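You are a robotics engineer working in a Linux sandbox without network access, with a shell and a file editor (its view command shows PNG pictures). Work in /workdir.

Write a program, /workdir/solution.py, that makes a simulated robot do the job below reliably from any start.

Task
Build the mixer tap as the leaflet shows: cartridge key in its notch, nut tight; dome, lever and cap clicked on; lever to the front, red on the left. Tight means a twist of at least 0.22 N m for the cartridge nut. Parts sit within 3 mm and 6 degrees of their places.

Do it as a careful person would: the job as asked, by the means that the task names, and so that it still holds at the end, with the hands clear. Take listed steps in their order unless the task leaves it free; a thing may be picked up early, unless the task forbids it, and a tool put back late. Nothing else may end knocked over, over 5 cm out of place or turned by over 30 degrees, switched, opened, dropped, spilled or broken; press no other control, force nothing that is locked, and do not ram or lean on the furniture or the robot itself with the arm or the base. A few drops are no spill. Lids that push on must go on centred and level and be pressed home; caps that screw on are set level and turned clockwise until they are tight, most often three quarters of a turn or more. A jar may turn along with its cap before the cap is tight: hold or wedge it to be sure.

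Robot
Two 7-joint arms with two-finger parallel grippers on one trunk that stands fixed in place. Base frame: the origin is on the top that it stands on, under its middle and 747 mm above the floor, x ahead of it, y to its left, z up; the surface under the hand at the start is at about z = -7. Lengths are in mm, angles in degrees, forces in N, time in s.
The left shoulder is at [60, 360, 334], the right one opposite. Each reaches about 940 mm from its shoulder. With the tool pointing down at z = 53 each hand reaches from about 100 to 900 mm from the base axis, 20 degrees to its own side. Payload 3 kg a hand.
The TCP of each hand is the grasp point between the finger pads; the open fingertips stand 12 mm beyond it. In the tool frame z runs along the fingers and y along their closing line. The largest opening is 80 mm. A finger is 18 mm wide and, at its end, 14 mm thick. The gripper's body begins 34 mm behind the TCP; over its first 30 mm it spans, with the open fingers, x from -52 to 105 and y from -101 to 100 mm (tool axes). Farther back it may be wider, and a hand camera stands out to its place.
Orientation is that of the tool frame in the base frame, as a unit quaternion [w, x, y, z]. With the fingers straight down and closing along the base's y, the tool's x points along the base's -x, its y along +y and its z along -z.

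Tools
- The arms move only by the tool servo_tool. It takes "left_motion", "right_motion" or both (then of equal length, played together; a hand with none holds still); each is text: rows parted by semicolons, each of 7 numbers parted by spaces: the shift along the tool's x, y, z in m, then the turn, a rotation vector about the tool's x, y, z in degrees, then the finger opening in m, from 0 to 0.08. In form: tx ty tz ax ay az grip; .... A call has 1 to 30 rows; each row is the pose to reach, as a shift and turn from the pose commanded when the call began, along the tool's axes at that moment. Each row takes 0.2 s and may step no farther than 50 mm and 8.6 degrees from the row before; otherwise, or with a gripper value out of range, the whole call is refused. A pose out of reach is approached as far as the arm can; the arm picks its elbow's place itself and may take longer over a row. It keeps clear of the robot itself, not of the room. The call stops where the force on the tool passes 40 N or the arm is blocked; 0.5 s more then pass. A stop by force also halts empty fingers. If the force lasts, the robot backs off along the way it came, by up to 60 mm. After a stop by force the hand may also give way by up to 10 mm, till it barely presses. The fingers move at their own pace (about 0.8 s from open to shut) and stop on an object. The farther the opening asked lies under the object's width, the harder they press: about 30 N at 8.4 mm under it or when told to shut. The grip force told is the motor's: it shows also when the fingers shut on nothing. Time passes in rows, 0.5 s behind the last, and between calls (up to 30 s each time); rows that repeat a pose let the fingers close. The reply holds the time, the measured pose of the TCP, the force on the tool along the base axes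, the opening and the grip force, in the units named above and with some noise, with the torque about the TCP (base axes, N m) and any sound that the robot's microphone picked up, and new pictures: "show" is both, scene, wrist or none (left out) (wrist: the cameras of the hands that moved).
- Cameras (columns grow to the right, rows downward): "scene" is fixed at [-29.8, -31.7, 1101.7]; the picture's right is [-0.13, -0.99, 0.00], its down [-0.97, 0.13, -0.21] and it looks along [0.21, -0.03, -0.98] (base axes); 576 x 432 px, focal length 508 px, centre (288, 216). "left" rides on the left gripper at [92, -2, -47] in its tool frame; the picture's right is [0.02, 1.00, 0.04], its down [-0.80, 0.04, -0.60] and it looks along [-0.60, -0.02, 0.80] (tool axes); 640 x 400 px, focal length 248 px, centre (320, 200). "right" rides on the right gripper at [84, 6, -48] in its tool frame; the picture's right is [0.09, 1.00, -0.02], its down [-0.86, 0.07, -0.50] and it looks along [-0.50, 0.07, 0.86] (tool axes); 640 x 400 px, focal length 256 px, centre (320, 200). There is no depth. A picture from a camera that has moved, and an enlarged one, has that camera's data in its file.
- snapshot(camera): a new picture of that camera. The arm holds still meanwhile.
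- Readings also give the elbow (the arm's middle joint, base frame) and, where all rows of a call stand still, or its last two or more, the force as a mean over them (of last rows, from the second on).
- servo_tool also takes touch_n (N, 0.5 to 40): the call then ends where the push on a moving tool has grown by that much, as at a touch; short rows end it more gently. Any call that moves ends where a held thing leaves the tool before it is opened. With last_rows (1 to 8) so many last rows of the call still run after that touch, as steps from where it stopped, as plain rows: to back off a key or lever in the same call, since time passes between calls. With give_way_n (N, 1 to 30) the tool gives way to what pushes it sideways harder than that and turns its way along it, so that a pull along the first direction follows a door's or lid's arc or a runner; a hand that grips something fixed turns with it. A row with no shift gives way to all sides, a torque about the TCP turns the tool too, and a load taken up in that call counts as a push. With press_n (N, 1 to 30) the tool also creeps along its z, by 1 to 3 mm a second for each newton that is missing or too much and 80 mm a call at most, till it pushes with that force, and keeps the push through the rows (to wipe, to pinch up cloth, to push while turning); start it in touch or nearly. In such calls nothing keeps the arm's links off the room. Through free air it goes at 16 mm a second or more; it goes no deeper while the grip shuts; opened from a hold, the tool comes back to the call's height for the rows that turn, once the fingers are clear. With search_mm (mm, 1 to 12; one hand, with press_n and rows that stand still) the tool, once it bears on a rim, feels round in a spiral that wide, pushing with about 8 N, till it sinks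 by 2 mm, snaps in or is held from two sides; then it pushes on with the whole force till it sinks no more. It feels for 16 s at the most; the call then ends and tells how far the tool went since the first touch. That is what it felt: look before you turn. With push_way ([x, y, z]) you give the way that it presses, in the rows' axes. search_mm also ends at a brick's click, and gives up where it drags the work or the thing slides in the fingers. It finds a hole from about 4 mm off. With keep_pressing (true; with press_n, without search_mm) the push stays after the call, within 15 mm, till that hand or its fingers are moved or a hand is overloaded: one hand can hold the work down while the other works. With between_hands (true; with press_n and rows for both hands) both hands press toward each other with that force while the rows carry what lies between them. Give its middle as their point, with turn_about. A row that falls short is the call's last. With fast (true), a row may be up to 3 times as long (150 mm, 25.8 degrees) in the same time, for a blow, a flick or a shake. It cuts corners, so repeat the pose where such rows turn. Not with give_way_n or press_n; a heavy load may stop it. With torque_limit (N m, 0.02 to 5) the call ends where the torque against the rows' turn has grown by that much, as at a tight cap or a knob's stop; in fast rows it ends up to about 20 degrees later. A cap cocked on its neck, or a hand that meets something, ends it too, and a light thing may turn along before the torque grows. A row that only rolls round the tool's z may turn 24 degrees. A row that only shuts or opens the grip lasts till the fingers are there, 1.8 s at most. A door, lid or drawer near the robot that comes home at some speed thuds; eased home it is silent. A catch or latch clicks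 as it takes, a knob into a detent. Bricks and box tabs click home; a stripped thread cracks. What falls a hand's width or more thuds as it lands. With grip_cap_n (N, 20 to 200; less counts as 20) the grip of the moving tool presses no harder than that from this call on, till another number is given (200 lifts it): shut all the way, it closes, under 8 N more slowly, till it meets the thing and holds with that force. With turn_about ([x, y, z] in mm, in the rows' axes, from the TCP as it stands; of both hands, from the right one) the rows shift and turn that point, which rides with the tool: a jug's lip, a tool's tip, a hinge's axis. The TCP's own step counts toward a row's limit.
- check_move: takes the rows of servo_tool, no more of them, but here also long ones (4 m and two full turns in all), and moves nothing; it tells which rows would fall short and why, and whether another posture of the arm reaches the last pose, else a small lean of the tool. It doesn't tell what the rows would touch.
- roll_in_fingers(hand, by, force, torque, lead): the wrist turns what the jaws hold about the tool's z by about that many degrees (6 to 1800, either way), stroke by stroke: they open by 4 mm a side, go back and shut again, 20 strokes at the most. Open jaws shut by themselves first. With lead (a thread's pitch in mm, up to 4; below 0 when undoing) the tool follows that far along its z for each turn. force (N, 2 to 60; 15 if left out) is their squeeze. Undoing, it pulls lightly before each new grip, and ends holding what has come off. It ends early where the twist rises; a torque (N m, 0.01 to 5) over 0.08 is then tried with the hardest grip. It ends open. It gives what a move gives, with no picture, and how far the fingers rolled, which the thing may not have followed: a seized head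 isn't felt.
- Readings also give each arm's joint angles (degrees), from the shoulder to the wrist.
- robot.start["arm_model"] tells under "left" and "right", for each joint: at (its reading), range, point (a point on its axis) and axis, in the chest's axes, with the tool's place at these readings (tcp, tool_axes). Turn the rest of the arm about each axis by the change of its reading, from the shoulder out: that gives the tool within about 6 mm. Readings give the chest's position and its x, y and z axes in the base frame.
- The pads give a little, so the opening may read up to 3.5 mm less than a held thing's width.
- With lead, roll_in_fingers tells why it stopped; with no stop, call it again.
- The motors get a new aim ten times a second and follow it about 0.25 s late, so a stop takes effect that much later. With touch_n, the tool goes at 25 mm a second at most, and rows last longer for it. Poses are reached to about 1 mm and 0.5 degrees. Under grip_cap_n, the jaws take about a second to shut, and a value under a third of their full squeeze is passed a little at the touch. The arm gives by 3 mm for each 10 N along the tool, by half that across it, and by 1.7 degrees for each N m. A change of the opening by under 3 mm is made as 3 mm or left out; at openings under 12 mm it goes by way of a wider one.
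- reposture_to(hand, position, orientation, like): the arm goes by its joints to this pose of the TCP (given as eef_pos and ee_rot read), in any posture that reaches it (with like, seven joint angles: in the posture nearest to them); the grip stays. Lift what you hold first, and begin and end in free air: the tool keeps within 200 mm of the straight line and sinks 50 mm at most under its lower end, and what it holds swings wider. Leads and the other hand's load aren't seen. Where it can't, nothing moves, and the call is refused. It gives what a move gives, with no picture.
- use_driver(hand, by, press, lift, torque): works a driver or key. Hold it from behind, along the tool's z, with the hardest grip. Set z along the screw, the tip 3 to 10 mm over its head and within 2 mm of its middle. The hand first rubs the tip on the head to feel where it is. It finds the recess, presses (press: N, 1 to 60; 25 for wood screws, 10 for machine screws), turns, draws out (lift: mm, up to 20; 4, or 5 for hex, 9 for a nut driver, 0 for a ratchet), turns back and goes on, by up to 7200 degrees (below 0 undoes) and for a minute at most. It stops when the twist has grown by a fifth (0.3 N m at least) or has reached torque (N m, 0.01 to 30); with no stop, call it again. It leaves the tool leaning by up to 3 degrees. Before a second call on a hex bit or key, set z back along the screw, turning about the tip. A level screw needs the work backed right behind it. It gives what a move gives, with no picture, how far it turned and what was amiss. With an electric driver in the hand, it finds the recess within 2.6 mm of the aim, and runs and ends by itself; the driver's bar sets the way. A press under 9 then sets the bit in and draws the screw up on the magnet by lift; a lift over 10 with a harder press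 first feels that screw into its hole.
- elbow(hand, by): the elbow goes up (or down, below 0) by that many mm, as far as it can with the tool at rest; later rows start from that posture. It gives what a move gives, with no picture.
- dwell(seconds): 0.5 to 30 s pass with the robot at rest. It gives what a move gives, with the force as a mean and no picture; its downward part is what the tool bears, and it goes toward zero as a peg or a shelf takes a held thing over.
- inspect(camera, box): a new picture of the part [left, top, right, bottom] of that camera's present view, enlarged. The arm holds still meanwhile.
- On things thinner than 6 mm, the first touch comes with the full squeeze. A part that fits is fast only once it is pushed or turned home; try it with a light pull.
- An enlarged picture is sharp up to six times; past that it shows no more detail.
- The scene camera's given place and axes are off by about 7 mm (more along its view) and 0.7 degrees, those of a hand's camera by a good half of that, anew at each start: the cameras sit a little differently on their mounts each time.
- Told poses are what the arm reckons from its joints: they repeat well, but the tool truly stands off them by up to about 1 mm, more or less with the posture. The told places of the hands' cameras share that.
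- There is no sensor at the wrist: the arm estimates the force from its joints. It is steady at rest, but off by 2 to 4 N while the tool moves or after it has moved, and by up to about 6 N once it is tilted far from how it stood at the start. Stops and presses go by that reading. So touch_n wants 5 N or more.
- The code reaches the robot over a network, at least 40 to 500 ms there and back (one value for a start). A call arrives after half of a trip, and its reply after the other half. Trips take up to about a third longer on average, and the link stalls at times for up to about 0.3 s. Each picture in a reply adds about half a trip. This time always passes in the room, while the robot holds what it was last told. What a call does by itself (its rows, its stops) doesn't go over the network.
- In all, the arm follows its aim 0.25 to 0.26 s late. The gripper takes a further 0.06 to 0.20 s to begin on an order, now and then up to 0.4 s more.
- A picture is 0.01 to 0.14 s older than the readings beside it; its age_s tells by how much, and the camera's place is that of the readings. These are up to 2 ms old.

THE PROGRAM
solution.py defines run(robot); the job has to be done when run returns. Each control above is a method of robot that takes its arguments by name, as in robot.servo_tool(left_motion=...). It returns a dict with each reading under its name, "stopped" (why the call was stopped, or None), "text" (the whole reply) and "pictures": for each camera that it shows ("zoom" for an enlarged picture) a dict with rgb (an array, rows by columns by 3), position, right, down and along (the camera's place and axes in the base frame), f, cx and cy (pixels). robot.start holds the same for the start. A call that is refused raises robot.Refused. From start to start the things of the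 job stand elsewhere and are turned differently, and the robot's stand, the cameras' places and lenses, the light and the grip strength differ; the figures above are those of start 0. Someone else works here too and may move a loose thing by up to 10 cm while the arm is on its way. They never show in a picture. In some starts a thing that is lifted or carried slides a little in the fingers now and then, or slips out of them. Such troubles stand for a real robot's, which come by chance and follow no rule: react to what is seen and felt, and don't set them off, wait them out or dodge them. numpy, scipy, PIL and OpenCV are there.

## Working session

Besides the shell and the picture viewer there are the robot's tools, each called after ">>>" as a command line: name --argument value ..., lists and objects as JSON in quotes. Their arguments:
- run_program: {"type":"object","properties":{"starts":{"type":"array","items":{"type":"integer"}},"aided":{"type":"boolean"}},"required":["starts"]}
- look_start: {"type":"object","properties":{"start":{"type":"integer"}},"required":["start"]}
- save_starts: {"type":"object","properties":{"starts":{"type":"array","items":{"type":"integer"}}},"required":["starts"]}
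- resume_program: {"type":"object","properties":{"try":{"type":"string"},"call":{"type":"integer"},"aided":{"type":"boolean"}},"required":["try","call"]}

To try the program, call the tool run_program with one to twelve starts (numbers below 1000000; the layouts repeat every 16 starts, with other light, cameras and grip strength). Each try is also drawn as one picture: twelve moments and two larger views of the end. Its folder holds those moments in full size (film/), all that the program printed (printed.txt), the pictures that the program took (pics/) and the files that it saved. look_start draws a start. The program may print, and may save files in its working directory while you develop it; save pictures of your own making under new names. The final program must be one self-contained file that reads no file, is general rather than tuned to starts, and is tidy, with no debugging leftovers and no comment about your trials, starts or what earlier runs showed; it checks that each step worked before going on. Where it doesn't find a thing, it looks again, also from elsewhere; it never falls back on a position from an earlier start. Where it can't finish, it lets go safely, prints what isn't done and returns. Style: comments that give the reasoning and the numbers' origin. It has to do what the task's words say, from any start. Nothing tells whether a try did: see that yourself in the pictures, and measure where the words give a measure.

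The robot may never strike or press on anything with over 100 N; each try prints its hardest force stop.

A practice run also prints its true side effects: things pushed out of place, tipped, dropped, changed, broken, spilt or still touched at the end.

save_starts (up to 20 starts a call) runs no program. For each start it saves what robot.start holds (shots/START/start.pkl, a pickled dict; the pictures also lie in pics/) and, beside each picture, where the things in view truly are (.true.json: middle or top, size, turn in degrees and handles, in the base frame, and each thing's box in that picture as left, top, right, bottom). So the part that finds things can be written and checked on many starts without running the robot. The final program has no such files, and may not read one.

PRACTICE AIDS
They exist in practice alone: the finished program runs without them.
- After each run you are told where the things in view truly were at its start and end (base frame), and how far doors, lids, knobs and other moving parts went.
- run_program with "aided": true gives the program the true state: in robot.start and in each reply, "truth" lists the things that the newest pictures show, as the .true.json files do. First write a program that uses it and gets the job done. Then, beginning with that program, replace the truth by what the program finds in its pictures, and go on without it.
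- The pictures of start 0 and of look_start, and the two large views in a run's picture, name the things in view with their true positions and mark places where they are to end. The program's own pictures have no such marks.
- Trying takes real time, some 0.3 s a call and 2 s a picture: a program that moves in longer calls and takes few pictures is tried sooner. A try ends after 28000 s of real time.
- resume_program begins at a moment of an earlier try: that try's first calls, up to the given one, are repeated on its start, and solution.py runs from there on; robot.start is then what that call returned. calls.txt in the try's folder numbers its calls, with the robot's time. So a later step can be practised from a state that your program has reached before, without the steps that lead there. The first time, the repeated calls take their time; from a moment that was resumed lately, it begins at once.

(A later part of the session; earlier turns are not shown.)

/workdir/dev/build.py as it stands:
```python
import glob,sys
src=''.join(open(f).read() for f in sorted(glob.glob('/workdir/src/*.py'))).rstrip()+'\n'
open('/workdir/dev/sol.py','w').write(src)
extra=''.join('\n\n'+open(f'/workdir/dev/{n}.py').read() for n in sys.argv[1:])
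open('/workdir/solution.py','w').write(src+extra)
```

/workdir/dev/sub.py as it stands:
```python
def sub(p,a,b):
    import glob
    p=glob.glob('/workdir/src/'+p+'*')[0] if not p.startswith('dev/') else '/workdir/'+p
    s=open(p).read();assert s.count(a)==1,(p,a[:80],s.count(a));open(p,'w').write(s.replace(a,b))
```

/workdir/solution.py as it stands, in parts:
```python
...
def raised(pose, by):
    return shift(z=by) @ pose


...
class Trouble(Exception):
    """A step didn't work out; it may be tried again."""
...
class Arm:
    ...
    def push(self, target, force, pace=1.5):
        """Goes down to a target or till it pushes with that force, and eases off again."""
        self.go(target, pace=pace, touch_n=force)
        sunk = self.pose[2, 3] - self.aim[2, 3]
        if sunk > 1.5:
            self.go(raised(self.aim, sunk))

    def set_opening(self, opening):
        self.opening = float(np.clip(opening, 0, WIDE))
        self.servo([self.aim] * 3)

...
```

```bash
cd /workdir && awk '/LOCATE cap v60/{p=1} p{print substr($0,1,170)} /LOCATE cap v63/{if(p&&n++>0)exit}' runs/068_start213/log.txt | head -90
```

```text
LOCATE cap v60 [367.7 -267.2 -5.6|y-14.9 l1.6] -> [367.3 -268.9 -5.6|y-120.2 l1.2] 0 True
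 #876 check_move l 5   every row is in reach
PLAN left 0 [367.0 -268.7 13.8|y-35.7 l1.2] rel [0.0 -0.0 -19.4|y-84.5 l0.0] ASIDE
 #877 s l 3  [367.3,-267.0,74.0] w26.2 F[2,1,2] T[-0.08,0.09,0.16] q[54,46,12,91,-14,44,37] 
      err [0.18 0.13 0.22] [0.13 0.14 0.01]
 #878 s l 10 {'touch_n': 8} [367.3,-268.6,26.5] w26.2 F[1,1,1] T[-0.14,0.04,0.32] q[55,51,11,89,-14,40,37] 
      err [0.31 0.06 0.12] [ 0.13 -0.15  0.03]
 #879 s l 5 {'touch_n': 8} [367.4,-268.5,13.3] w26.2 F[3,2,2] T[-0.15,0.26,0.25] q[55,53,11,88,-15,39,37] 
      err [ 0.41  0.16 -0.47] [ 0.13 -0.15  0.03]
 #880 s l 3  [367.4,-268.5,13.5] w16.0 F[3,2,2] T[-0.13,0.26,0.25] q[55,53,11,88,-15,39,37] 
      err [ 0.41  0.16 -0.27] [ 0.13 -0.15  0.03]
 #881 s l 5  [367.5,-268.4,34.1] w16.0 F[2,1,2] T[-0.09,0.1,0.16] q[54,50,11,89,-14,41,37] 
      err [0.1 0.1 0.6] [-0.  0.  0.]
 #882 check_move l 14   every row is in reach
 #883 s l 12  [388.1,-152.4,191.1] w16.0 F[2,0,0] T[-0.18,0.08,0.15] q[45,20,13,114,-8,45,33] 
      err [ 0.18  0.61 -0.26] [ 0.13 -0.14 -0.2 ]
 #884 s l 13  [380.5,0.9,348.6] w16.0 F[2,0,1] T[0.08,0.13,0.1] q[37,-12,10,130,4,62,-5] 
      err [-0.09  0.47 -0.51] [-0.1   0.26  0.07]
 #885 s l 1  [380.6,0.5,348.8] w16.0 F[2,0,1] T[0.08,0.14,0.08] q[37,-12,10,130,4,62,-5] 
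      err [ 0.01  0.07 -0.31] [0.01 0.21 0.07]
 #886 check_move r 24   every row is in reach
 #887 s r 8  [326.8,-632.8,384.2] w13.9 F[-2,-1,0] T[-0.01,-0.13,0.05] q[-35,-32,-9,142,-5,70,10] 
      err [0.46 1.04 0.11] [-0.31 -0.11 -0.04]
 #888 s r 8  [407.2,-447.1,357.9] w13.9 F[-2,-4,-1] T[0.32,-0.19,0.06] q[-19,-36,4,148,2,67,10] 
      err [ 0.43  0.4  -0.74] [-0.03 -0.11 -0.02]
 #889 s r 8  [377.5,-260.1,333.4] w13.9 F[2,-1,0] T[0.01,0.2,-0.05] q[-1,-41,17,154,12,66,7] 
      err [-0.41 -0.11  0.22] [0.   0.11 0.12]
 #890 s r 1  [377.7,-259.5,329.8] w13.9 F[2,-1,1] T[-0.03,0.19,-0.04] q[-1,-41,17,155,12,66,7] 
      err [-0.21  0.49 -0.2 ] [0.12 0.23 0.12]
 #891 s l 11  [380.8,19.5,329.8] w16.0 F[3,-1,-1] T[-0.02,-0.42,0.02] q[62,-16,-35,156,109,68,-110] 
      err [0.21 0.39 0.23] [-0.3  -0.2   0.27]
 #892 s r 12  [379.0,-140.4,330.0] w79.7 F[-2,2,-2] T[0.28,0.1,0.06] q[28,-22,-24,163,89,80,-54] 
      err [ 0.12 -0.4   0.  ] [-0.16 -0.08  0.22]
   view 61 measure
 #894 s r 6  [375.5,-147.0,334.4] w79.7 F[-1,0,-1] T[0.23,0.07,0.17] q[26,-25,-23,165,89,77,-7] 
      err [ 0.02 -0.11 -0.8 ] [ 0.03  0.29 -0.21]
 #895 s r 17 {'touch_n': 8} [377.9,-67.1,333.4] w79.7 F[-1,-1,-2] T[0.38,-0.03,0.08] q[34,-20,-15,161,104,72,-10] 
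      err [-0.05 -0.16 -0.14] [ 0.01 -0.04 -0.02]
   view 62 measure
OVER right -63 rel [0.0 0.0 4.6|y0.0 l0.0] giver [7.1 -1.9 -26.0|y-84.9 l2.5] [0.66, 0.49]
 #897 s r 3  [377.8,-66.9,333.2] w26.5 F[-1,-1,-2] T[0.37,-0.03,0.09] q[34,-20,-15,161,104,72,-10] 
      err [-0.15  0.05 -0.32] [ 0.09 -0.07 -0.05]
 #898 s r 4 {'touch_n': 8} [378.0,-51.3,334.7] w26.5 F[-1,0,0] T[0.17,0.1,0.05] q[35,-17,-15,159,104,75,-11] 
      err [-0.03 -0.03 -0.2 ] [-0.29  0.05  0.01]
 #899 s r 14 {'touch_n': 8} [377.2,-11.5,335.6] w26.5 F[-2,1,-1] T[0.31,0.08,0.18] q[38,-14,-11,156,111,73,-12] 
      err [-0.25 -0.22  0.01] [-0.29  0.05  0.01]
 #900 s r 3  [377.0,-11.6,335.4] w16.0 F[-2,0,-2] T[0.38,0.11,0.2] q[38,-14,-11,156,111,73,-12] 
      err [-0.45 -0.32 -0.19] [-0.29  0.05  0.01]
 #901 s l 3  [380.7,19.3,329.7] w24.8 F[2,0,-1] T[-0.01,-0.4,-0.03] q[62,-16,-35,156,109,68,-110] 
      err [0.13 0.11 0.14] [-0.03 -0.09  0.29]
 #902 s l 8  [380.8,89.0,328.5] w24.8 F[2,-2,-1] T[-0.15,-0.37,0.02] q[55,-22,-41,161,96,70,-108] 
      err [-0.09 -0.18  0.24] [-0.03 -0.09  0.29]
 #903 s r 19  [375.7,-200.0,339.3] w16.0 F[-1,3,-1] T[0.26,0.09,0.14] q[19,-23,-29,163,77,87,-7] 
      err [-0.23 -0.33 -0.02] [-0.29  0.05  0.01]
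 #904 s r 12  [377.1,-218.4,336.7] w0.0 F[0,2,0] T[-0.13,0.12,0.24] q[16,-30,-19,157,55,77,0] heard: thud, thud | stopped in row 4 (right hand): the held thing left the t
      err [0. 0. 0.] [ 0. -0. -0.]
 #905 s l 11  [381.2,0.1,349.9] w24.8 F[3,2,2] T[-0.19,0.29,0.19] q[33,-13,14,130,4,62,-5] 
      err [ 0.61 -0.33  0.79] [-0.08 -0.24  0.59]
 #906 check_move l 18   every row is in reach
 #907 s l 11  [419.3,182.6,361.5] w24.8 F[1,1,1] T[-0.07,0.07,0.16] q[22,-28,4,142,3,65,0] heard: thud
      err [-0.7   0.15 -0.33] [-0.5  -0.01  0.12]
 #908 s l 9  [418.8,441.3,377.2] w24.8 F[3,1,0] T[-0.11,0.14,0.2] q[2,-35,-12,145,-7,70,4] 
      err [-1.2  -0.11  1.05] [ 0.3  -0.08  0.19]
 #909 s l 8  [381.0,630.6,389.0] w24.8 F[3,2,1] T[-0.21,0.14,0.22] q[-13,-27,-24,135,-11,70,9] 
      err [-0.88 -0.3   0.13] [ 0.01 -0.25  0.04]
 #910 s l 8  [199.1,733.8,399.5] w24.8 F[2,0,2] T[-0.1,0.1,0.21] q[-30,-35,-33,137,-19,75,18] 
      err [-0.9 -1.2 -0.5] [ 0.16 -0.03  0.46]
 #911 reposture_to l 1 {'hand': 'left', 'position': [199.58104379776506, 734.8247218465814, 399.88725252280017], 'orientation': [-9.824269693076551e-05, -0.57460093703065
 #912 s l 1  [200.2,735.2,399.8] w24.8 F[2,1,0] T[-0.13,0.03,0.1] q[-56,-29,-11,137,-6,72,6] 
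      err [ 0.2  0.2 -0.2] [-0.23  0.12 -0.11]
 #913 check_move r 11   every row is in reach
 #914 check_move r 10   every row is in reach
 #915 s r 7  [407.3,-252.2,267.3] w0.0 F[-1,3,0] T[-0.16,-0.06,0.14] q[15,-18,-24,157,60,72,-12] 
      err [-0.26  0.02  0.48] [-0.01 -0.11  0.24]
 #916 s r 10  [448.9,-320.2,99.0] w0.0 F[-2,1,-1] T[-0.22,-0.11,0.04] q[16,4,-10,158,2,19,50] 
      err [-0.65 -0.02 -0.15] [ 0.19  0.03 -0.16]
 #917 s r 1  [449.2,-320.4,90.8] w0.0 F[-1,-2,0] T[0.06,-0.13,0.08] q[16,6,-9,158,3,17,49] 
      err [-0.35 -0.22 -0.63] [ 0.19  0.03 -0.26]
 #918 s r 7 {'touch_n': 10} [449.7,-320.3,56.7] w0.0 F[2,-1,0] T[-0.04,0.2,0.01] q[14,13,-7,156,7,11,46] 
      err [ 0.15 -0.12 -0.47] [ 0.19  0.03 -0.16]
HOLD cap v62 [ 270.   165.5 -279.2] [-64.1  64.4  -1.4] 0.49 w 0.0
 #919 s r 1 {'touch_n': 10} [449.9,-320.1,52.4] w0.0 F[1,0,0] T[0.05,0.18,0.04] q[14,14,-6,156,8,11,46] 
      err [0.35 0.08 0.23] [ 0.19  0.03 -0.16]
 #920 s r 19 {'touch_n': 8} [449.3,-320.3,6.2] w0.0 F[-2,0,1] T[-0.1,-0.21,0.06] q[10,23,-2,154,10,3,43] 
      err [-0.25 -0.12  0.03] [ 0.19  0.03 -0.16]
 #921 s r 3  [449.3,-320.1,6.3] w26.0 F[0,0,1] T[-0.07,0.0,0.08] q[11,23,-3,154,10,3,44] 
      err [-0.25  0.08  0.13] [-0.26 -0.16 -0.16]
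 #922 s r 4  [449.5,-320.1,31.4] w26.0 F[0,-1,-2] T[-0.03,-0.02,0.04] q[14,18,-5,155,9,7,45] 
      err [-0.05  0.08  0.13] [-0.16 -0.2  -0.16]
SETDOWN cap [449.8 -320.1 1.3|y-45.2 l0.2]
```

```bash
cd /workdir && grep -n "stopped" runs/068_start207/log.txt | grep -v "row's line" | cut -c1-260 | head; n=$(grep -n "passed 40\|over 40\|40 N" runs/068_start207/log.txt | head -1 | cut -d: -f1); echo $n; sed -n "$((n-42)),$((n+6))p" runs/068_start207/log.txt | grep -v "  err " | cut -c1-200
```

```text
691: #443 roll_in_fingers l 1 {'hand': 'left', 'by': 600, 'force': 30, 'lead': 1.5, 'torque': 0.4} [245.8,77.6,96.9] w68.0 F[2,1,1] T[-0.02,0.11,-0.05] q[38,-2,19,167,3,15,-21] fingers rolled: 374.0 | strokes: 5 | stopped: the twist at the wrist rose to the to
692: #444 roll_in_fingers l 1 {'hand': 'left', 'by': 600, 'force': 30, 'lead': 1.5, 'torque': 0.4} [245.8,77.7,96.5] w68.0 F[0,1,1] T[-0.19,0.01,-0.28] q[38,-2,19,167,3,15,-21] fingers rolled: 0.0 | strokes: 2 | stopped: the twist at the wrist rose to the torq
795: #499 s r 6 {'touch_n': 18} [247.3,78.7,112.3] w31.0 F[1,-2,1] T[-0.04,0.03,0.07] q[56,12,10,143,-4,24,62] stopped in row 5 (right hand): the held thing left the tool; the commanded pose is now the measured one
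941: #576 s r 2 {'touch_n': 10} [370.0,-120.6,55.0] w10.5 F[-1,-2,1] T[-0.02,-0.12,0.14] q[39,13,-1,156,2,10,28] stopped in row 2 (right hand): the held thing left the tool; the commanded pose is now the measured one
956: #584 s r 3  [368.8,-120.0,36.8] w26.5 F[0,-2,1] T[0.16,0.02,0.08] q[40,17,-2,156,1,8,29] stops so far: 1, the hardest at 40 N | stopped in row 1 (right hand): the force on the tool passed its limit at 40 N (the readings are from after the stop); the comma
956
 #562 s r 11  [303.8,110.2,136.1] w44.0 F[-1,-2,-2] T[0.21,-0.07,0.04] q[45,16,17,131,-7,34,-87] 
 #563 s r 8  [283.3,100.0,157.0] w44.0 F[1,-2,0] T[0.18,0.03,-0.04] q[52,10,12,135,-3,35,-28] 
 #564 s r 8  [264.4,89.1,166.3] w44.0 F[1,-1,-1] T[0.11,0.13,0.09] q[57,6,9,139,-2,35,32] 
 #565 s r 8  [245.8,78.5,166.4] w44.0 F[-1,-2,0] T[0.1,-0.12,0.04] q[60,4,7,142,-1,34,93] 
 #566 s r 1  [246.1,78.6,160.4] w44.0 F[0,-2,1] T[0.08,-0.1,0.17] q[60,5,7,142,-1,33,93] 
   view 41 check_hold
HOLD lever v41 [-3.9 -0.1 -7.5] [ 0.6 19.8 -0.6] 0.22 w 44.0
TROUBLE the lever does not sit well in the fingers
 #568 s r 3  [246.0,78.5,160.3] w44.0 F[0,-2,1] T[0.09,-0.1,0.17] q[60,5,7,142,-1,33,93] 
 #569 check_move r 15   every row is in reach
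 #570 check_move r 14   every row is in reach
 #571 s r 8  [313.3,0.6,126.4] w44.0 F[-1,0,0] T[-0.05,-0.03,0.06] q[52,5,3,149,-1,26,67] 
 #572 s r 7  [369.3,-120.5,113.0] w44.0 F[1,-1,0] T[-0.11,0.24,0.1] q[41,1,-3,158,0,21,30] 
 #573 s r 1  [369.5,-119.8,94.3] w44.0 F[-2,0,1] T[-0.04,-0.17,0.27] q[41,5,-3,158,0,18,30] 
 #574 s r 7 {'touch_n': 10} [369.6,-120.5,59.6] w44.0 F[-2,-1,1] T[-0.03,-0.19,0.17] q[40,12,-2,157,1,12,29] 
   view 42 check_hold
HOLD lever v42 [6.2 0.1 7.8] [-0.1  1.   0.5] 0.34 w 44.0
 #576 s r 2 {'touch_n': 10} [370.0,-120.6,55.0] w10.5 F[-1,-2,1] T[-0.02,-0.12,0.14] q[39,13,-1,156,2,10,28] stopped in row 2 (right hand): the held thing left the tool; the commanded pose is now the 
 #577 check_move r 4   every row is in reach
 #578 check_move r 3   every row is in reach
 #579 s r 4  [369.3,-120.4,113.9] w0.0 F[1,-2,0] T[0.1,0.06,0.08] q[40,1,-2,158,0,21,30] 
 #580 s r 1  [369.6,-120.3,94.5] w0.0 F[-1,-2,1] T[0.06,-0.09,0.2] q[40,5,-2,158,1,17,29] 
 #581 s r 7 {'touch_n': 10} [370.1,-119.9,59.3] w0.0 F[-1,-2,1] T[0.11,-0.08,0.26] q[39,12,-1,157,1,11,29] 
HOLD lever v42 [ 6.6 -0.5  7.5] [0.3 1.  0.6] 0.34 w 0.0
 #582 s r 1 {'touch_n': 10} [369.4,-120.1,54.7] w0.0 F[-1,-2,1] T[0.15,-0.14,0.23] q[39,13,-1,156,2,10,29] 
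 #583 s r 19 {'touch_n': 8} [369.1,-120.0,36.7] w0.0 F[0,-2,2] T[0.16,-0.07,0.12] q[39,17,-1,156,2,7,28] stopped in row 10 (right hand): the force on the tool changed by as much as was asked; the comm
 #584 s r 3  [368.8,-120.0,36.8] w26.5 F[0,-2,1] T[0.16,0.02,0.08] q[40,17,-2,156,1,8,29] stops so far: 1, the hardest at 40 N | stopped in row 1 (right hand): the force on the tool passed its limit a
 #585 s r 5  [368.9,-120.2,75.9] w53.5 F[0,-2,1] T[0.14,-0.01,-0.08] q[40,8,-2,157,0,14,30] stops so far: 1, the hardest at 40 N
 #586 s r 3  [369.0,-120.1,75.8] w53.5 F[0,-2,1] T[0.15,0.0,-0.09] q[40,8,-2,157,0,14,30] stops so far: 1, the hardest at 40 N
 #587 s r 6  [368.8,-120.0,120.9] w53.5 F[0,-2,0] T[0.02,0.0,-0.03] q[40,0,-2,158,-1,23,31] stops so far: 1, the hardest at 40 N
```

```bash
cd /workdir && cat src/6_bench.py
```

```text
# --------------------------------------------------------------------------------------------
# The bench: what stands where, and how the hands get about on it
# --------------------------------------------------------------------------------------------

# How much a sighting counts. Plain metal circles are easily seen on other parts, too.
TRUST = dict(cartridge=2.0, stop=2.0, cap=2.0, ring=2.0, lever=1.7, spout=1.15, nut=1.0, dome=1.0)
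# What the plastic parts can be confused with. On or round any other part they may truly lie.
LOOKALIKES = dict(cartridge=['cartridge'], stop=['stop'], cap=['cap'], ring=['ring', 'spout'])
LOOKOUTS = [(290, 170, 500), (330, 330, 480), (230, 150, 470)]  # the left camera's; used in turn
TWISTS = (-100, 0, 100)  # the wrist's turns from which the body is measured
REST_POSTURE = [-47, -31, -20, 137, -10, 72, 10]  # the elbow leans a little against the next swing
ROOM_COST = [np.inf, 70, 30, 12, 4, 0]  # by Terrain.room, in units of one degree of tilt
HEADROOM = 85.0  # over the top; no loose thing but the leaflet stands as high


def effort(arm, pose, fingers, terrain, lift):
    """How hard it is to get down to a pose from `lift` over it; infinite if it can't be done."""
    strain = max(arm.strain(raised(pose, z)) for z in (0, lift / 2, lift))
    if strain > 1.25:
        return np.inf
    return (40 * strain ** 2 + 120 * ramp(strain, 0.95, 1.1)
            + ROOM_COST[terrain.room(pose, fingers, arm.hand)])


@dataclass
class Way:
    """One of the ways to do something: the poses that an arm has to get to, one after another."""
    cost: float
    arm: Arm
    poses: list

    @property
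    def begun(self):
        return apart(self.arm.pose, self.poses[0]) < 16

    def resembles(self, other, within):
        return (self.arm is other.arm and len(self.poses) >= len(other.poses)
                and all(apart(a, b) < within for a, b in zip(self.poses, other.poses)))


class Bench:
    def __init__(self, robot):
        self.arms = [Arm(robot, 'left'), Arm(robot, 'right')]
        self.table, self.scale = -5.0, 0.98  # first guesses, until the body has been measured
        self.ground = np.maximum(robot_heights(), 300 * (COARSE.xy[..., 0] > 400))
        self.body = self.base = None
        self.loose, self.fitted = [], []
        self.suspect = set()  # the kinds of parts that may have fallen over
        self.mistaken = []  # sightings that a close look did not bear out
        self.sought = []    # where stray parts were taken to be; other spots get their turn, too
        self.refused = []   # ways that an arm can't go
        self.unlucky = []   # ways that ended in trouble
        self.chosen = None  # the way last chosen
        self.rims = {}      # the middle of the body's rim as each arm reckons it, by TWISTS
        self.lookouts = itertools.cycle(LOOKOUTS)

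    def model(self, kind, **options):
        return Model(kind, self.scale, **options)

    def things(self):
        return [thing for thing in (self.base, self.body, *self.loose, *self.fitted) if thing]

    def terrain(self, coreless=(), without=(), also=()):
        things = [thing for thing in (*self.things(), *also) if thing not in without]
        layers = [self.ground] + [thing.heights(thing not in coreless) for thing in things]
        return Terrain(layers, self.table - 3)  # fingertips may come right down to the top

    def top(self):
        """The z of the top of the tap as it stands."""
        return max(thing.top() for thing in (self.body, *self.fitted))

    def trued(self, arm, pose):
        """A pose at the tap, corrected for this arm's own small errors."""
        rim = [np.interp(arm.twist(pose), TWISTS, values) for values in self.rims[arm].T]
        return shift(*rim - self.body.pose[:3, 3]) @ pose

    # ---- Getting about

    def routes(self, arm, target):
        """Ways to a spot over a target that keep hand and load well off everything, best first."""
        terrain = self.terrain()
        points = np.vstack([arm.hand, finger_points(max(arm.width, arm.opening)), *arm.load])
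        routes = []
        for turning, front in itertools.product(((0, 1), (0.5, 1), (0, 0.5)), (420, 380, 330)):
            poses, needs = arm.arc(arm.aim, target, turning, front), []
            for pose in poses:
                at = apply(pose, points)
                lift = max(terrain.overlap(at, 15) + 15, self.table + HEADROOM - at[:, 2].min(), 0)
                while lift < 250 and arm.posture(raised(pose, lift))[1] < 12:
                    lift += 15  # a wrist that turns while it is straight may flip over
                needs.append(pose[2, 3] + lift)
            needs = maximum_filter1d(needs, 3)
            heights = np.minimum(np.maximum.accumulate(needs),
                                 np.maximum.accumulate(needs[::-1])[::-1])
            poses = [raised(pose, z - pose[2, 3]) for pose, z in zip(poses, heights)]
            strain = max(map(arm.strain, poses))
            routes.append((heights.mean() + 0.3 * len(poses) + 40 * strain ** 2, poses))
        return [poses for _, poses in sorted(routes, key=lambda route: route[0])]

    def open_route(self, arm, poses):
        """A route to the first of some poses from which the arm gets on to the rest, or None."""
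        onward = [pose for a, b in zip(poses, poses[1:]) for pose in arm.arc(a, b, spacing=5)[1:]]
        for route in self.routes(arm, poses[0])[:2 if onward else 6]:
            stride = len(route) // max(27 - len(onward), 4) + 1  # a call takes 30 rows
            if arm.reaches([*route[:-1:stride], route[-1], poses[0], *onward]):
                return route
        return None

    def easiest(self, ways, what):
        """The cheapest way that its arm says it can go."""
        def cost(way):
            return way.cost + 20 * sum(way.resembles(other, 25) for other in self.unlucky)

        for way in sorted((way for way in ways if way.cost < np.inf), key=cost):
            if any(way.resembles(other, 4) for other in self.refused):
                continue
            arm, self.chosen = way.arm, way
            for other in self.arms:
                if other is not arm:
                    self.park(other)
            if self.open_route(arm, way.poses):
                return way
            # It may only be the arm's present posture that is in the way.
            if not (arm.load or way.begun) and self.park(arm) and self.open_route(arm, way.poses):
                return way
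            self.refused.append(way)
        self.refused.clear()  # they get another chance at the next try
        raise Trouble(f'no hand gets at the {what}')

    def travel(self, arm, target):
        route = self.open_route(arm, [target])
        if not route:
            arm.untangle()
            route = self.open_route(arm, [target])
        if not route:
            raise Trouble(f'the {arm.side} hand finds no way')
        route = [route[0], *route]  # the arm cuts corners, so it waits a row once it has risen
        for stage in np.array_split(route, len(route) // 9 + 1):
            arm.move(*stage, pace=30)
            arm.centre_elbow()
        # Under the headroom the hand feels its way: something may have been put there meanwhile.
        safe = raised(target, max(self.table + HEADROOM + TIP - target[2, 3], 0))
        if apart(arm.aim, safe) > 0.01:
            arm.move(safe, pace=30)
        if apart(safe, target) > 0.01:
            arm.move(target, pace=5, touch_n=10)

    def park(self, arm):
        """Takes an arm out of the way. Returns whether it had to move."""
        rest = shift(200, 735 * arm.sign, 400) @ turn(z=70 * arm.sign) @ DOWN
        if gap(arm.pose, rest) < 20:
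            return False
        self.travel(arm, rest)
        if abs(arm.joints - REST_POSTURE).max() > 25:
            arm.take_posture(rest, REST_POSTURE)
        return True

    def freshen(self):
        """Gives an arm whose elbow has crept far round a new start."""
        for arm in self.arms:
            if abs(arm.joints[2]) > 50:
                self.park(arm)

    # ---- Looking about

    def go_aloft(self):
        """Brings both cameras high over the top, looking straight down."""
        x, y, z = next(self.lookouts)
        for arm in sorted(self.arms, key=lambda arm: arm.sign * arm.pose[1, 3]):
            if arm.pose[2, 3] < 370 or arm.sign * arm.pose[1, 3] < 100:
                self.travel(arm, shift(420, 300 * arm.sign, 400) @ DOWN)
        for arm in self.arms:
            arm.opening = NARROW
            tool = DOWN @ turn(y=35) @ shift(*-arm.mount[:3, 3])
            self.travel(arm, shift(x, y * arm.sign, z) @ tool)

    def overviews(self):
        views = [arm.overview() for arm in self.arms]
        for arm, view in zip(self.arms, views):
            arm.palette = view.palette = Palette(view)
        return views

    def survey(self, views, wanted, next_kind=None):
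        """Looks for the wanted kinds of parts, and maps all else that stands about. If the one
        needed next may have fallen over, it is also looked for upside down and on its side."""
        walls = wall_heights(views, self.table)
        allowed = (walls == 0) & (robot_heights() < 20)
        if not self.rims:
            self.find_tap(views, allowed)
        allowed &= distance_from(self.body.heights() > FREE) > 12
        found, wanted, self.loose = [], list(wanted), []
        for kind in dict.fromkeys(wanted):
            found += [(TRUST[kind] * merit, thing) for merit, thing in
                      sightings(views, self.model(kind), self.table, allowed & self.untried(kind))]
        for merit, thing in sorted(found, key=lambda sighting: -sighting[0]):
            share = 0.4 if merit > 0.7 else 0.8  # a part that has slipped may lie on another
            taken = any(
                gap(thing.pose, other.pose) < share * (thing.model.radius + other.model.radius)
                for other in self.loose
                if merit < 0.35 or other.kind in LOOKALIKES.get(thing.kind, SHAPES))
            if merit > 0.25 and thing.kind in wanted and not taken:
                wanted.remove(thing.kind)
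                self.loose.append(thing)
        if next_kind in wanted or [thing.kind for thing in self.mistaken].count(next_kind) > 1:
            self.suspect.add(next_kind)
        if next_kind in self.suspect and SHAPES[next_kind].rests:
            self.seek(views, next_kind, allowed & self.untried(next_kind))
        self.ground = ground_heights(views, self.table, walls, under(self.things()))
        for thing in self.loose:  # a single view tells heights poorly
            if not thing.roll:
                floor = self.below(thing.pose[:3, 3])[2]
                thing.pose[2, 3] = max(thing.pose[2, 3], floor + thing.model.height)

    def below(self, point):
        """The spot of the top or the board under a point."""
        return np.r_[point[:2], self.table + BOARD * (self.ground[COARSE.index(point)] > FREE)]

    def untried(self, kind):
        """A spot is given up only once two close looks have failed on it."""
        return sum(COARSE.near(thing.core, 16) for thing in self.mistaken if thing.kind == kind) < 2

    def seek(self, views, kind, allowed):
        """Weighs a part's upright sighting against whatever else lies about unexplained."""
        def best(spot):
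            seeing = [view for view in views if view.shows(spot)] or views
            return lying(seeing, kind, self.scale, self.below(spot))

        sighted = [thing for thing in self.loose if thing.kind == kind]
        self.loose = [thing for thing in self.loose if thing.kind != kind]
        allowed = allowed & (distance_from(under(self.things())) > 5)
        found = [best(spot) for spot in stray_spots(views, self.model(kind), self.table, allowed)]
        for thing in sighted:  # it may lean on something, so it needn't fit well
            merit, other = best(thing.core[:3, 3])
            found.append((max(merit + 0.05, LYING),
                          other if other.roll and merit > LYING else thing))
        found = [(merit - 0.1 * sum(gap(thing.core, spot) < 25 for spot in self.sought), thing)
                 for merit, thing in found if merit >= LYING]
        if found:
            self.loose.append(max(found, key=lambda fit: fit[0])[1])
            self.sought.append(self.loose[-1].core)

    def find_tap(self, views, allowed):
        model, base = self.model('body'), self.model('base')
        merit, body = max(sightings(views, model, self.table, allowed),
                          key=lambda sighting: sighting[0], default=(0, None))
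        if merit < 0.15:
            raise Trouble("the tap's body is not in sight")
        foot = raised(body.pose, base.height - model.height)[:3, 3]
        guess, _ = best_turn(views, base, turned(shift(*foot), 90))
        guess, _ = refine(views, base, guess, (2, 2, 2, 0, 0, 5), (4, 3, 2))
        self.base, self.body = Thing(base, guess), body
        self.table = body.pose[2, 3] - model.height

    def rim_ways(self, arm, twist):
        """Ways to look at the body's rim. An arm that stands near it has to lean its hand."""
        middle = self.body.pose[:3, 3]
        terrain, fingers = self.terrain(), finger_points(WIDE)
        for tilt, height in itertools.product((0, -10, 10, -20, 20), range(45, 200, 15)):
            pose = (shift(*middle) @ turn(z=arm.bearing(middle)) @ shift(z=height) @ turn(y=tilt)
                    @ turn(z=arm.sign * (twist - 45)) @ DOWN)
            yield Way(2 * effort(arm, pose, fingers, terrain, 0) + abs(tilt) + height / 3,
                      arm, [pose])

    def measure_tap(self, arm):
        """The body's rim and notch as this arm reckons them, from three sides."""
        views, arm.opening = [], WIDE
        for twist in TWISTS:
            self.travel(arm, *self.easiest(self.rim_ways(arm, twist), 'tap').poses)
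            views.append(arm.look(raised(self.body.pose, -8)[:3, 3], 32))
        if not self.rims:
            self.scale = self.measure_scale(views)
        model = self.model('body', round_only=True)
        pose, share = match(views, model, [self.body.pose], (4, 4, 6), (5, 5, 5, 0, 0, 0))
        if share < 0.4:
            raise Trouble("the tap's rim does not show clearly")
        self.rims[arm] = np.array([refine([view], model, pose, (2, 2, 0, 0, 0, 0))[0][:3, 3]
                                   for view in views])
        model, base = self.model('body'), self.model('base')
        pose, _ = best_turn(views, model, turned(pose))
        self.body = Thing(model, refine(views, model, pose, (1, 1, 1, 0, 0, 10))[0])
        self.table = pose[2, 3] - model.height
        self.base = Thing(base, placed(self.base.pose, (*pose[:2, 3], self.table + base.height)))

    def measure_scale(self, views):
        def fit(scale, guess, span):
            model = Model('body', scale, round_only=True)
            return match(views, model, [guess], span, (5, 5, 5, 0, 0, 0), keep=1)

        rough = {scale: fit(scale, self.body.pose, (4, 4, 6))
                 for scale in np.arange(0.9, 1.07, 0.015)}
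        scale = max(rough, key=lambda scale: rough[scale][1])
        scales = scale + np.linspace(-0.024, 0.024, 17)
        shares = np.array([fit(other, rough[scale][0], (0, 0, 0))[1] for other in scales])
        return float(np.average(scales, weights=ramp(shares, shares.max() - 0.1, shares.max())))

    def measure_front(self, views):
        """The long edges of the base tell to a fifth of a degree how the tap is turned. The notch
        is only good for two degrees, so where it is about square to them, they stand in for it."""
        guesses = [self.base.pose @ turn(z=yaw) for yaw in np.linspace(-7, 7, 29)]
        fits = [match([view], self.base.model, guesses, (5, 5, 3), (3, 3, 3, 0, 0, 2), keep=6)
                for view in views]
        pose, share = max(fits, key=lambda fit: fit[1])
        if share < 0.6:
            raise Trouble("the tap's base does not show clearly")
        self.base.pose = placed(pose, self.base.pose[:3, 3])
        square = placed(pose, self.body.pose[:3, 3])
        if apart(square, self.body.pose) < 5:
            self.body.pose = square

    def locate(self, view, thing):
        """Measures a loose part closely. Returns whether it was found."""
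        upright = not thing.roll and self.locate_upright(view, thing)
        if thing.kind in self.suspect and thing.model.shape.rests and thing in self.loose:
            bar = match_lying(view, thing.model, 0, [thing.pose], 0)[1] if upright else 0
            merit, found = lying([view], thing.kind, self.scale, self.below(thing.core[:3, 3]))
            if merit > max(bar, LYING) and (found.roll or not upright):
                thing.model, thing.pose, thing.roll = found.model, found.pose, found.roll
                return thing.roll != 0 or self.locate_upright(view, thing)
        return upright

    def locate_upright(self, view, thing):
        screens = [Terrain([other.heights() for other in self.things() if other is not thing],
                           FREE)]
        model, core = (self.model(thing.kind, screens=screens, round_only=only)
                       for only in (False, True))

        def fit(middle, tilts, span, tilt=5):
            guesses = [middle @ turn(y=y) @ turn(x) for x in tilts for y in tilts]
            return match([view], core, guesses, span, (*span, tilt, tilt, 0), 1 + span[0] / 20, 8)

        def fits():
            """The likelier places come first; one view can hardly tell a small part's height."""
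            position, yaw = thing.pose[:3, 3], heading(thing.pose[:3, 0])
            if position[2] < self.table + model.height + 4 and thing.kind != 'spout':
                yield fit(posed((*position[:2], self.table + model.height), yaw),
                          [0], (8, 8, 0.5), 1)
            if thing in self.fitted:  # its height on the tap has just been gauged
                yield fit(thing.pose, (-4, 0, 4), (2, 2, 0.5))
            yield fit(thing.pose, (-4, 0, 4), (5, 5, 7))
            upright = posed(position, yaw, 10 * (thing.kind == 'spout'))
            yield fit(upright, [0], (16, 16, 22))
            yield fit(upright, range(-16, 17, 4), (5, 5, 7))

        pose, bar = None, SEEN
        for found, share in fits():
            if share > bar and found[2, 3] > self.table + model.height - 3:
                pose, bar = found, share + 0.08
            if bar > 0.78:
                break
        if pose is None:
            return False
        # Colour only settles doubtful cases, for chrome takes on that of its neighbours.
        if bar < 0.68 and (model.colour_fit(view, pose, model.shape.colours[:1]) or 0) < 0.33:
            return False
        if model.shape.marks:
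            pose, _ = best_turn([view], model, turned(pose))
            tilt = 2 if model.shape.limb else 0.5
            pose, _ = refine([view], model, pose, (0.5, 0.5, 0.5, tilt, tilt, 20))
        thing.pose = pose
        return True
```

```bash
cd /workdir && cat > /tmp/e.py <<'EOF'
from sub import sub
sub('7', '''        """Sets the held part down on a free spot, and returns it."""
        plan, arm = self.held, self.held.arm
        over, end = self.easiest''', '''        """Sets the held part down on a free spot, and returns it."""
        def check(least=EMPTY):
            if arm.width < least:
                raise Trouble(f'the {plan.step.name} slipped')

        plan, arm = self.held, self.held.arm
        arm.set_opening(0)  # fingers that have lost their part may not have shut yet
        check()
        over, end = self.easiest''')
sub('7', '''        width = arm.width
        arm.push(raised(end, -6), 8, pace=2.5)
        if arm.width < width - 4:
            raise Trouble(f'the {plan.step.name} slipped')
''', '''        check()
        width = arm.width
        arm.push(raised(end, -6), 8, pace=2.5)
        check(width - 4)
''')
sub('7', '''            arm.set_opening(0)  # fingers that have lost their part may not have shut yet
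            holds_tap''', '''            arm.set_opening(0)
            holds_tap''')
sub('7', 'if self.held and arm.width > 3 and not holds_tap:', 'if self.held and arm.width > EMPTY and not holds_tap:')
sub('5', '''STICTION = np.diag''', '''EMPTY = 3.0         # fingers that shut this far hold nothing
STICTION = np.diag''')
EOF
dev/py /tmp/e.py && python3 dev/build.py && awk 'length>100{print FILENAME":"FNR}' solution.py; python3 -m pyflakes solution.py 2>&1 | head; wc -l solution.py; cp -r src bak/src_069; cp solution.py bak/solution_069.py; sed -n 1,95p solution.py
```

```text
python3.13: No module named pyflakes
2357 solution.py
"""Builds the mixer tap of the leaflet with a two-armed robot.

Each hand first calibrates its camera on its own finger pads. The table is then surveyed from
above, and the nine parts are fitted in the leaflet's order. Every part is measured by matching
a model of its edges to close pictures: before the grip, in the hand, and again in its seat.

A step that doesn't work out is tried again after a new survey. A part that has slipped and
fallen over is turned the right way up by passing it from one hand to the other.

Lengths are in mm, angles in degrees, forces in N. Poses are 4 x 4 matrices in the base frame.
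"""
import contextlib
import functools
import itertools
import re
from dataclasses import dataclass, field, replace

import cv2
import numpy as np
from scipy.ndimage import maximum_filter1d
from scipy.spatial import cKDTree
from scipy.spatial.transform import Rotation


# --------------------------------------------------------------------------------------------
# Poses
# --------------------------------------------------------------------------------------------

def shift(x=0.0, y=0.0, z=0.0):
    pose = np.eye(4)
    pose[:3, 3] = x, y, z
    return pose


def turn(x=0.0, y=0.0, z=0.0):
    """The turn by a rotation vector."""
    pose = np.eye(4)
    pose[:3, :3] = cv2.Rodrigues(np.radians([float(x), float(y), float(z)]))[0]
    return pose


def placed(pose, position):
    """The same orientation at another position."""
    pose = pose.copy()
    pose[:3, 3] = position
    return pose


def raised(pose, by):
    return shift(z=by) @ pose


def inverse(pose):
    return np.linalg.inv(pose)


def apply(pose, points):
    return np.asarray(points, float) @ pose[:3, :3].T + pose[:3, 3]


def rotation_vector(pose):
    return Rotation.from_matrix(pose[:3, :3]).as_rotvec(degrees=True)


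def unit(vectors):
    return vectors / (np.linalg.norm(vectors, axis=-1, keepdims=True) + 1e-12)


def heading(vector):
    return float(np.degrees(np.arctan2(vector[1], vector[0])))


def wrap(angle):
    return (angle + 180.0) % 360.0 - 180.0


def lean(pose):
    """The angle between a pose's z axis and the vertical."""
    return float(np.degrees(np.arccos(np.clip(pose[2, 2], -1.0, 1.0))))


def gap(a, b):
    """The distance between two poses as seen from above."""
    return float(np.linalg.norm(a[:2, 3] - b[:2, 3]))


class Trouble(Exception):
    """A step didn't work out; it may be tried again."""


# --------------------------------------------------------------------------------------------
# The parts' shapes
# --------------------------------------------------------------------------------------------

def around(radius, z, count=16, start=0.0, end=360.0):
```

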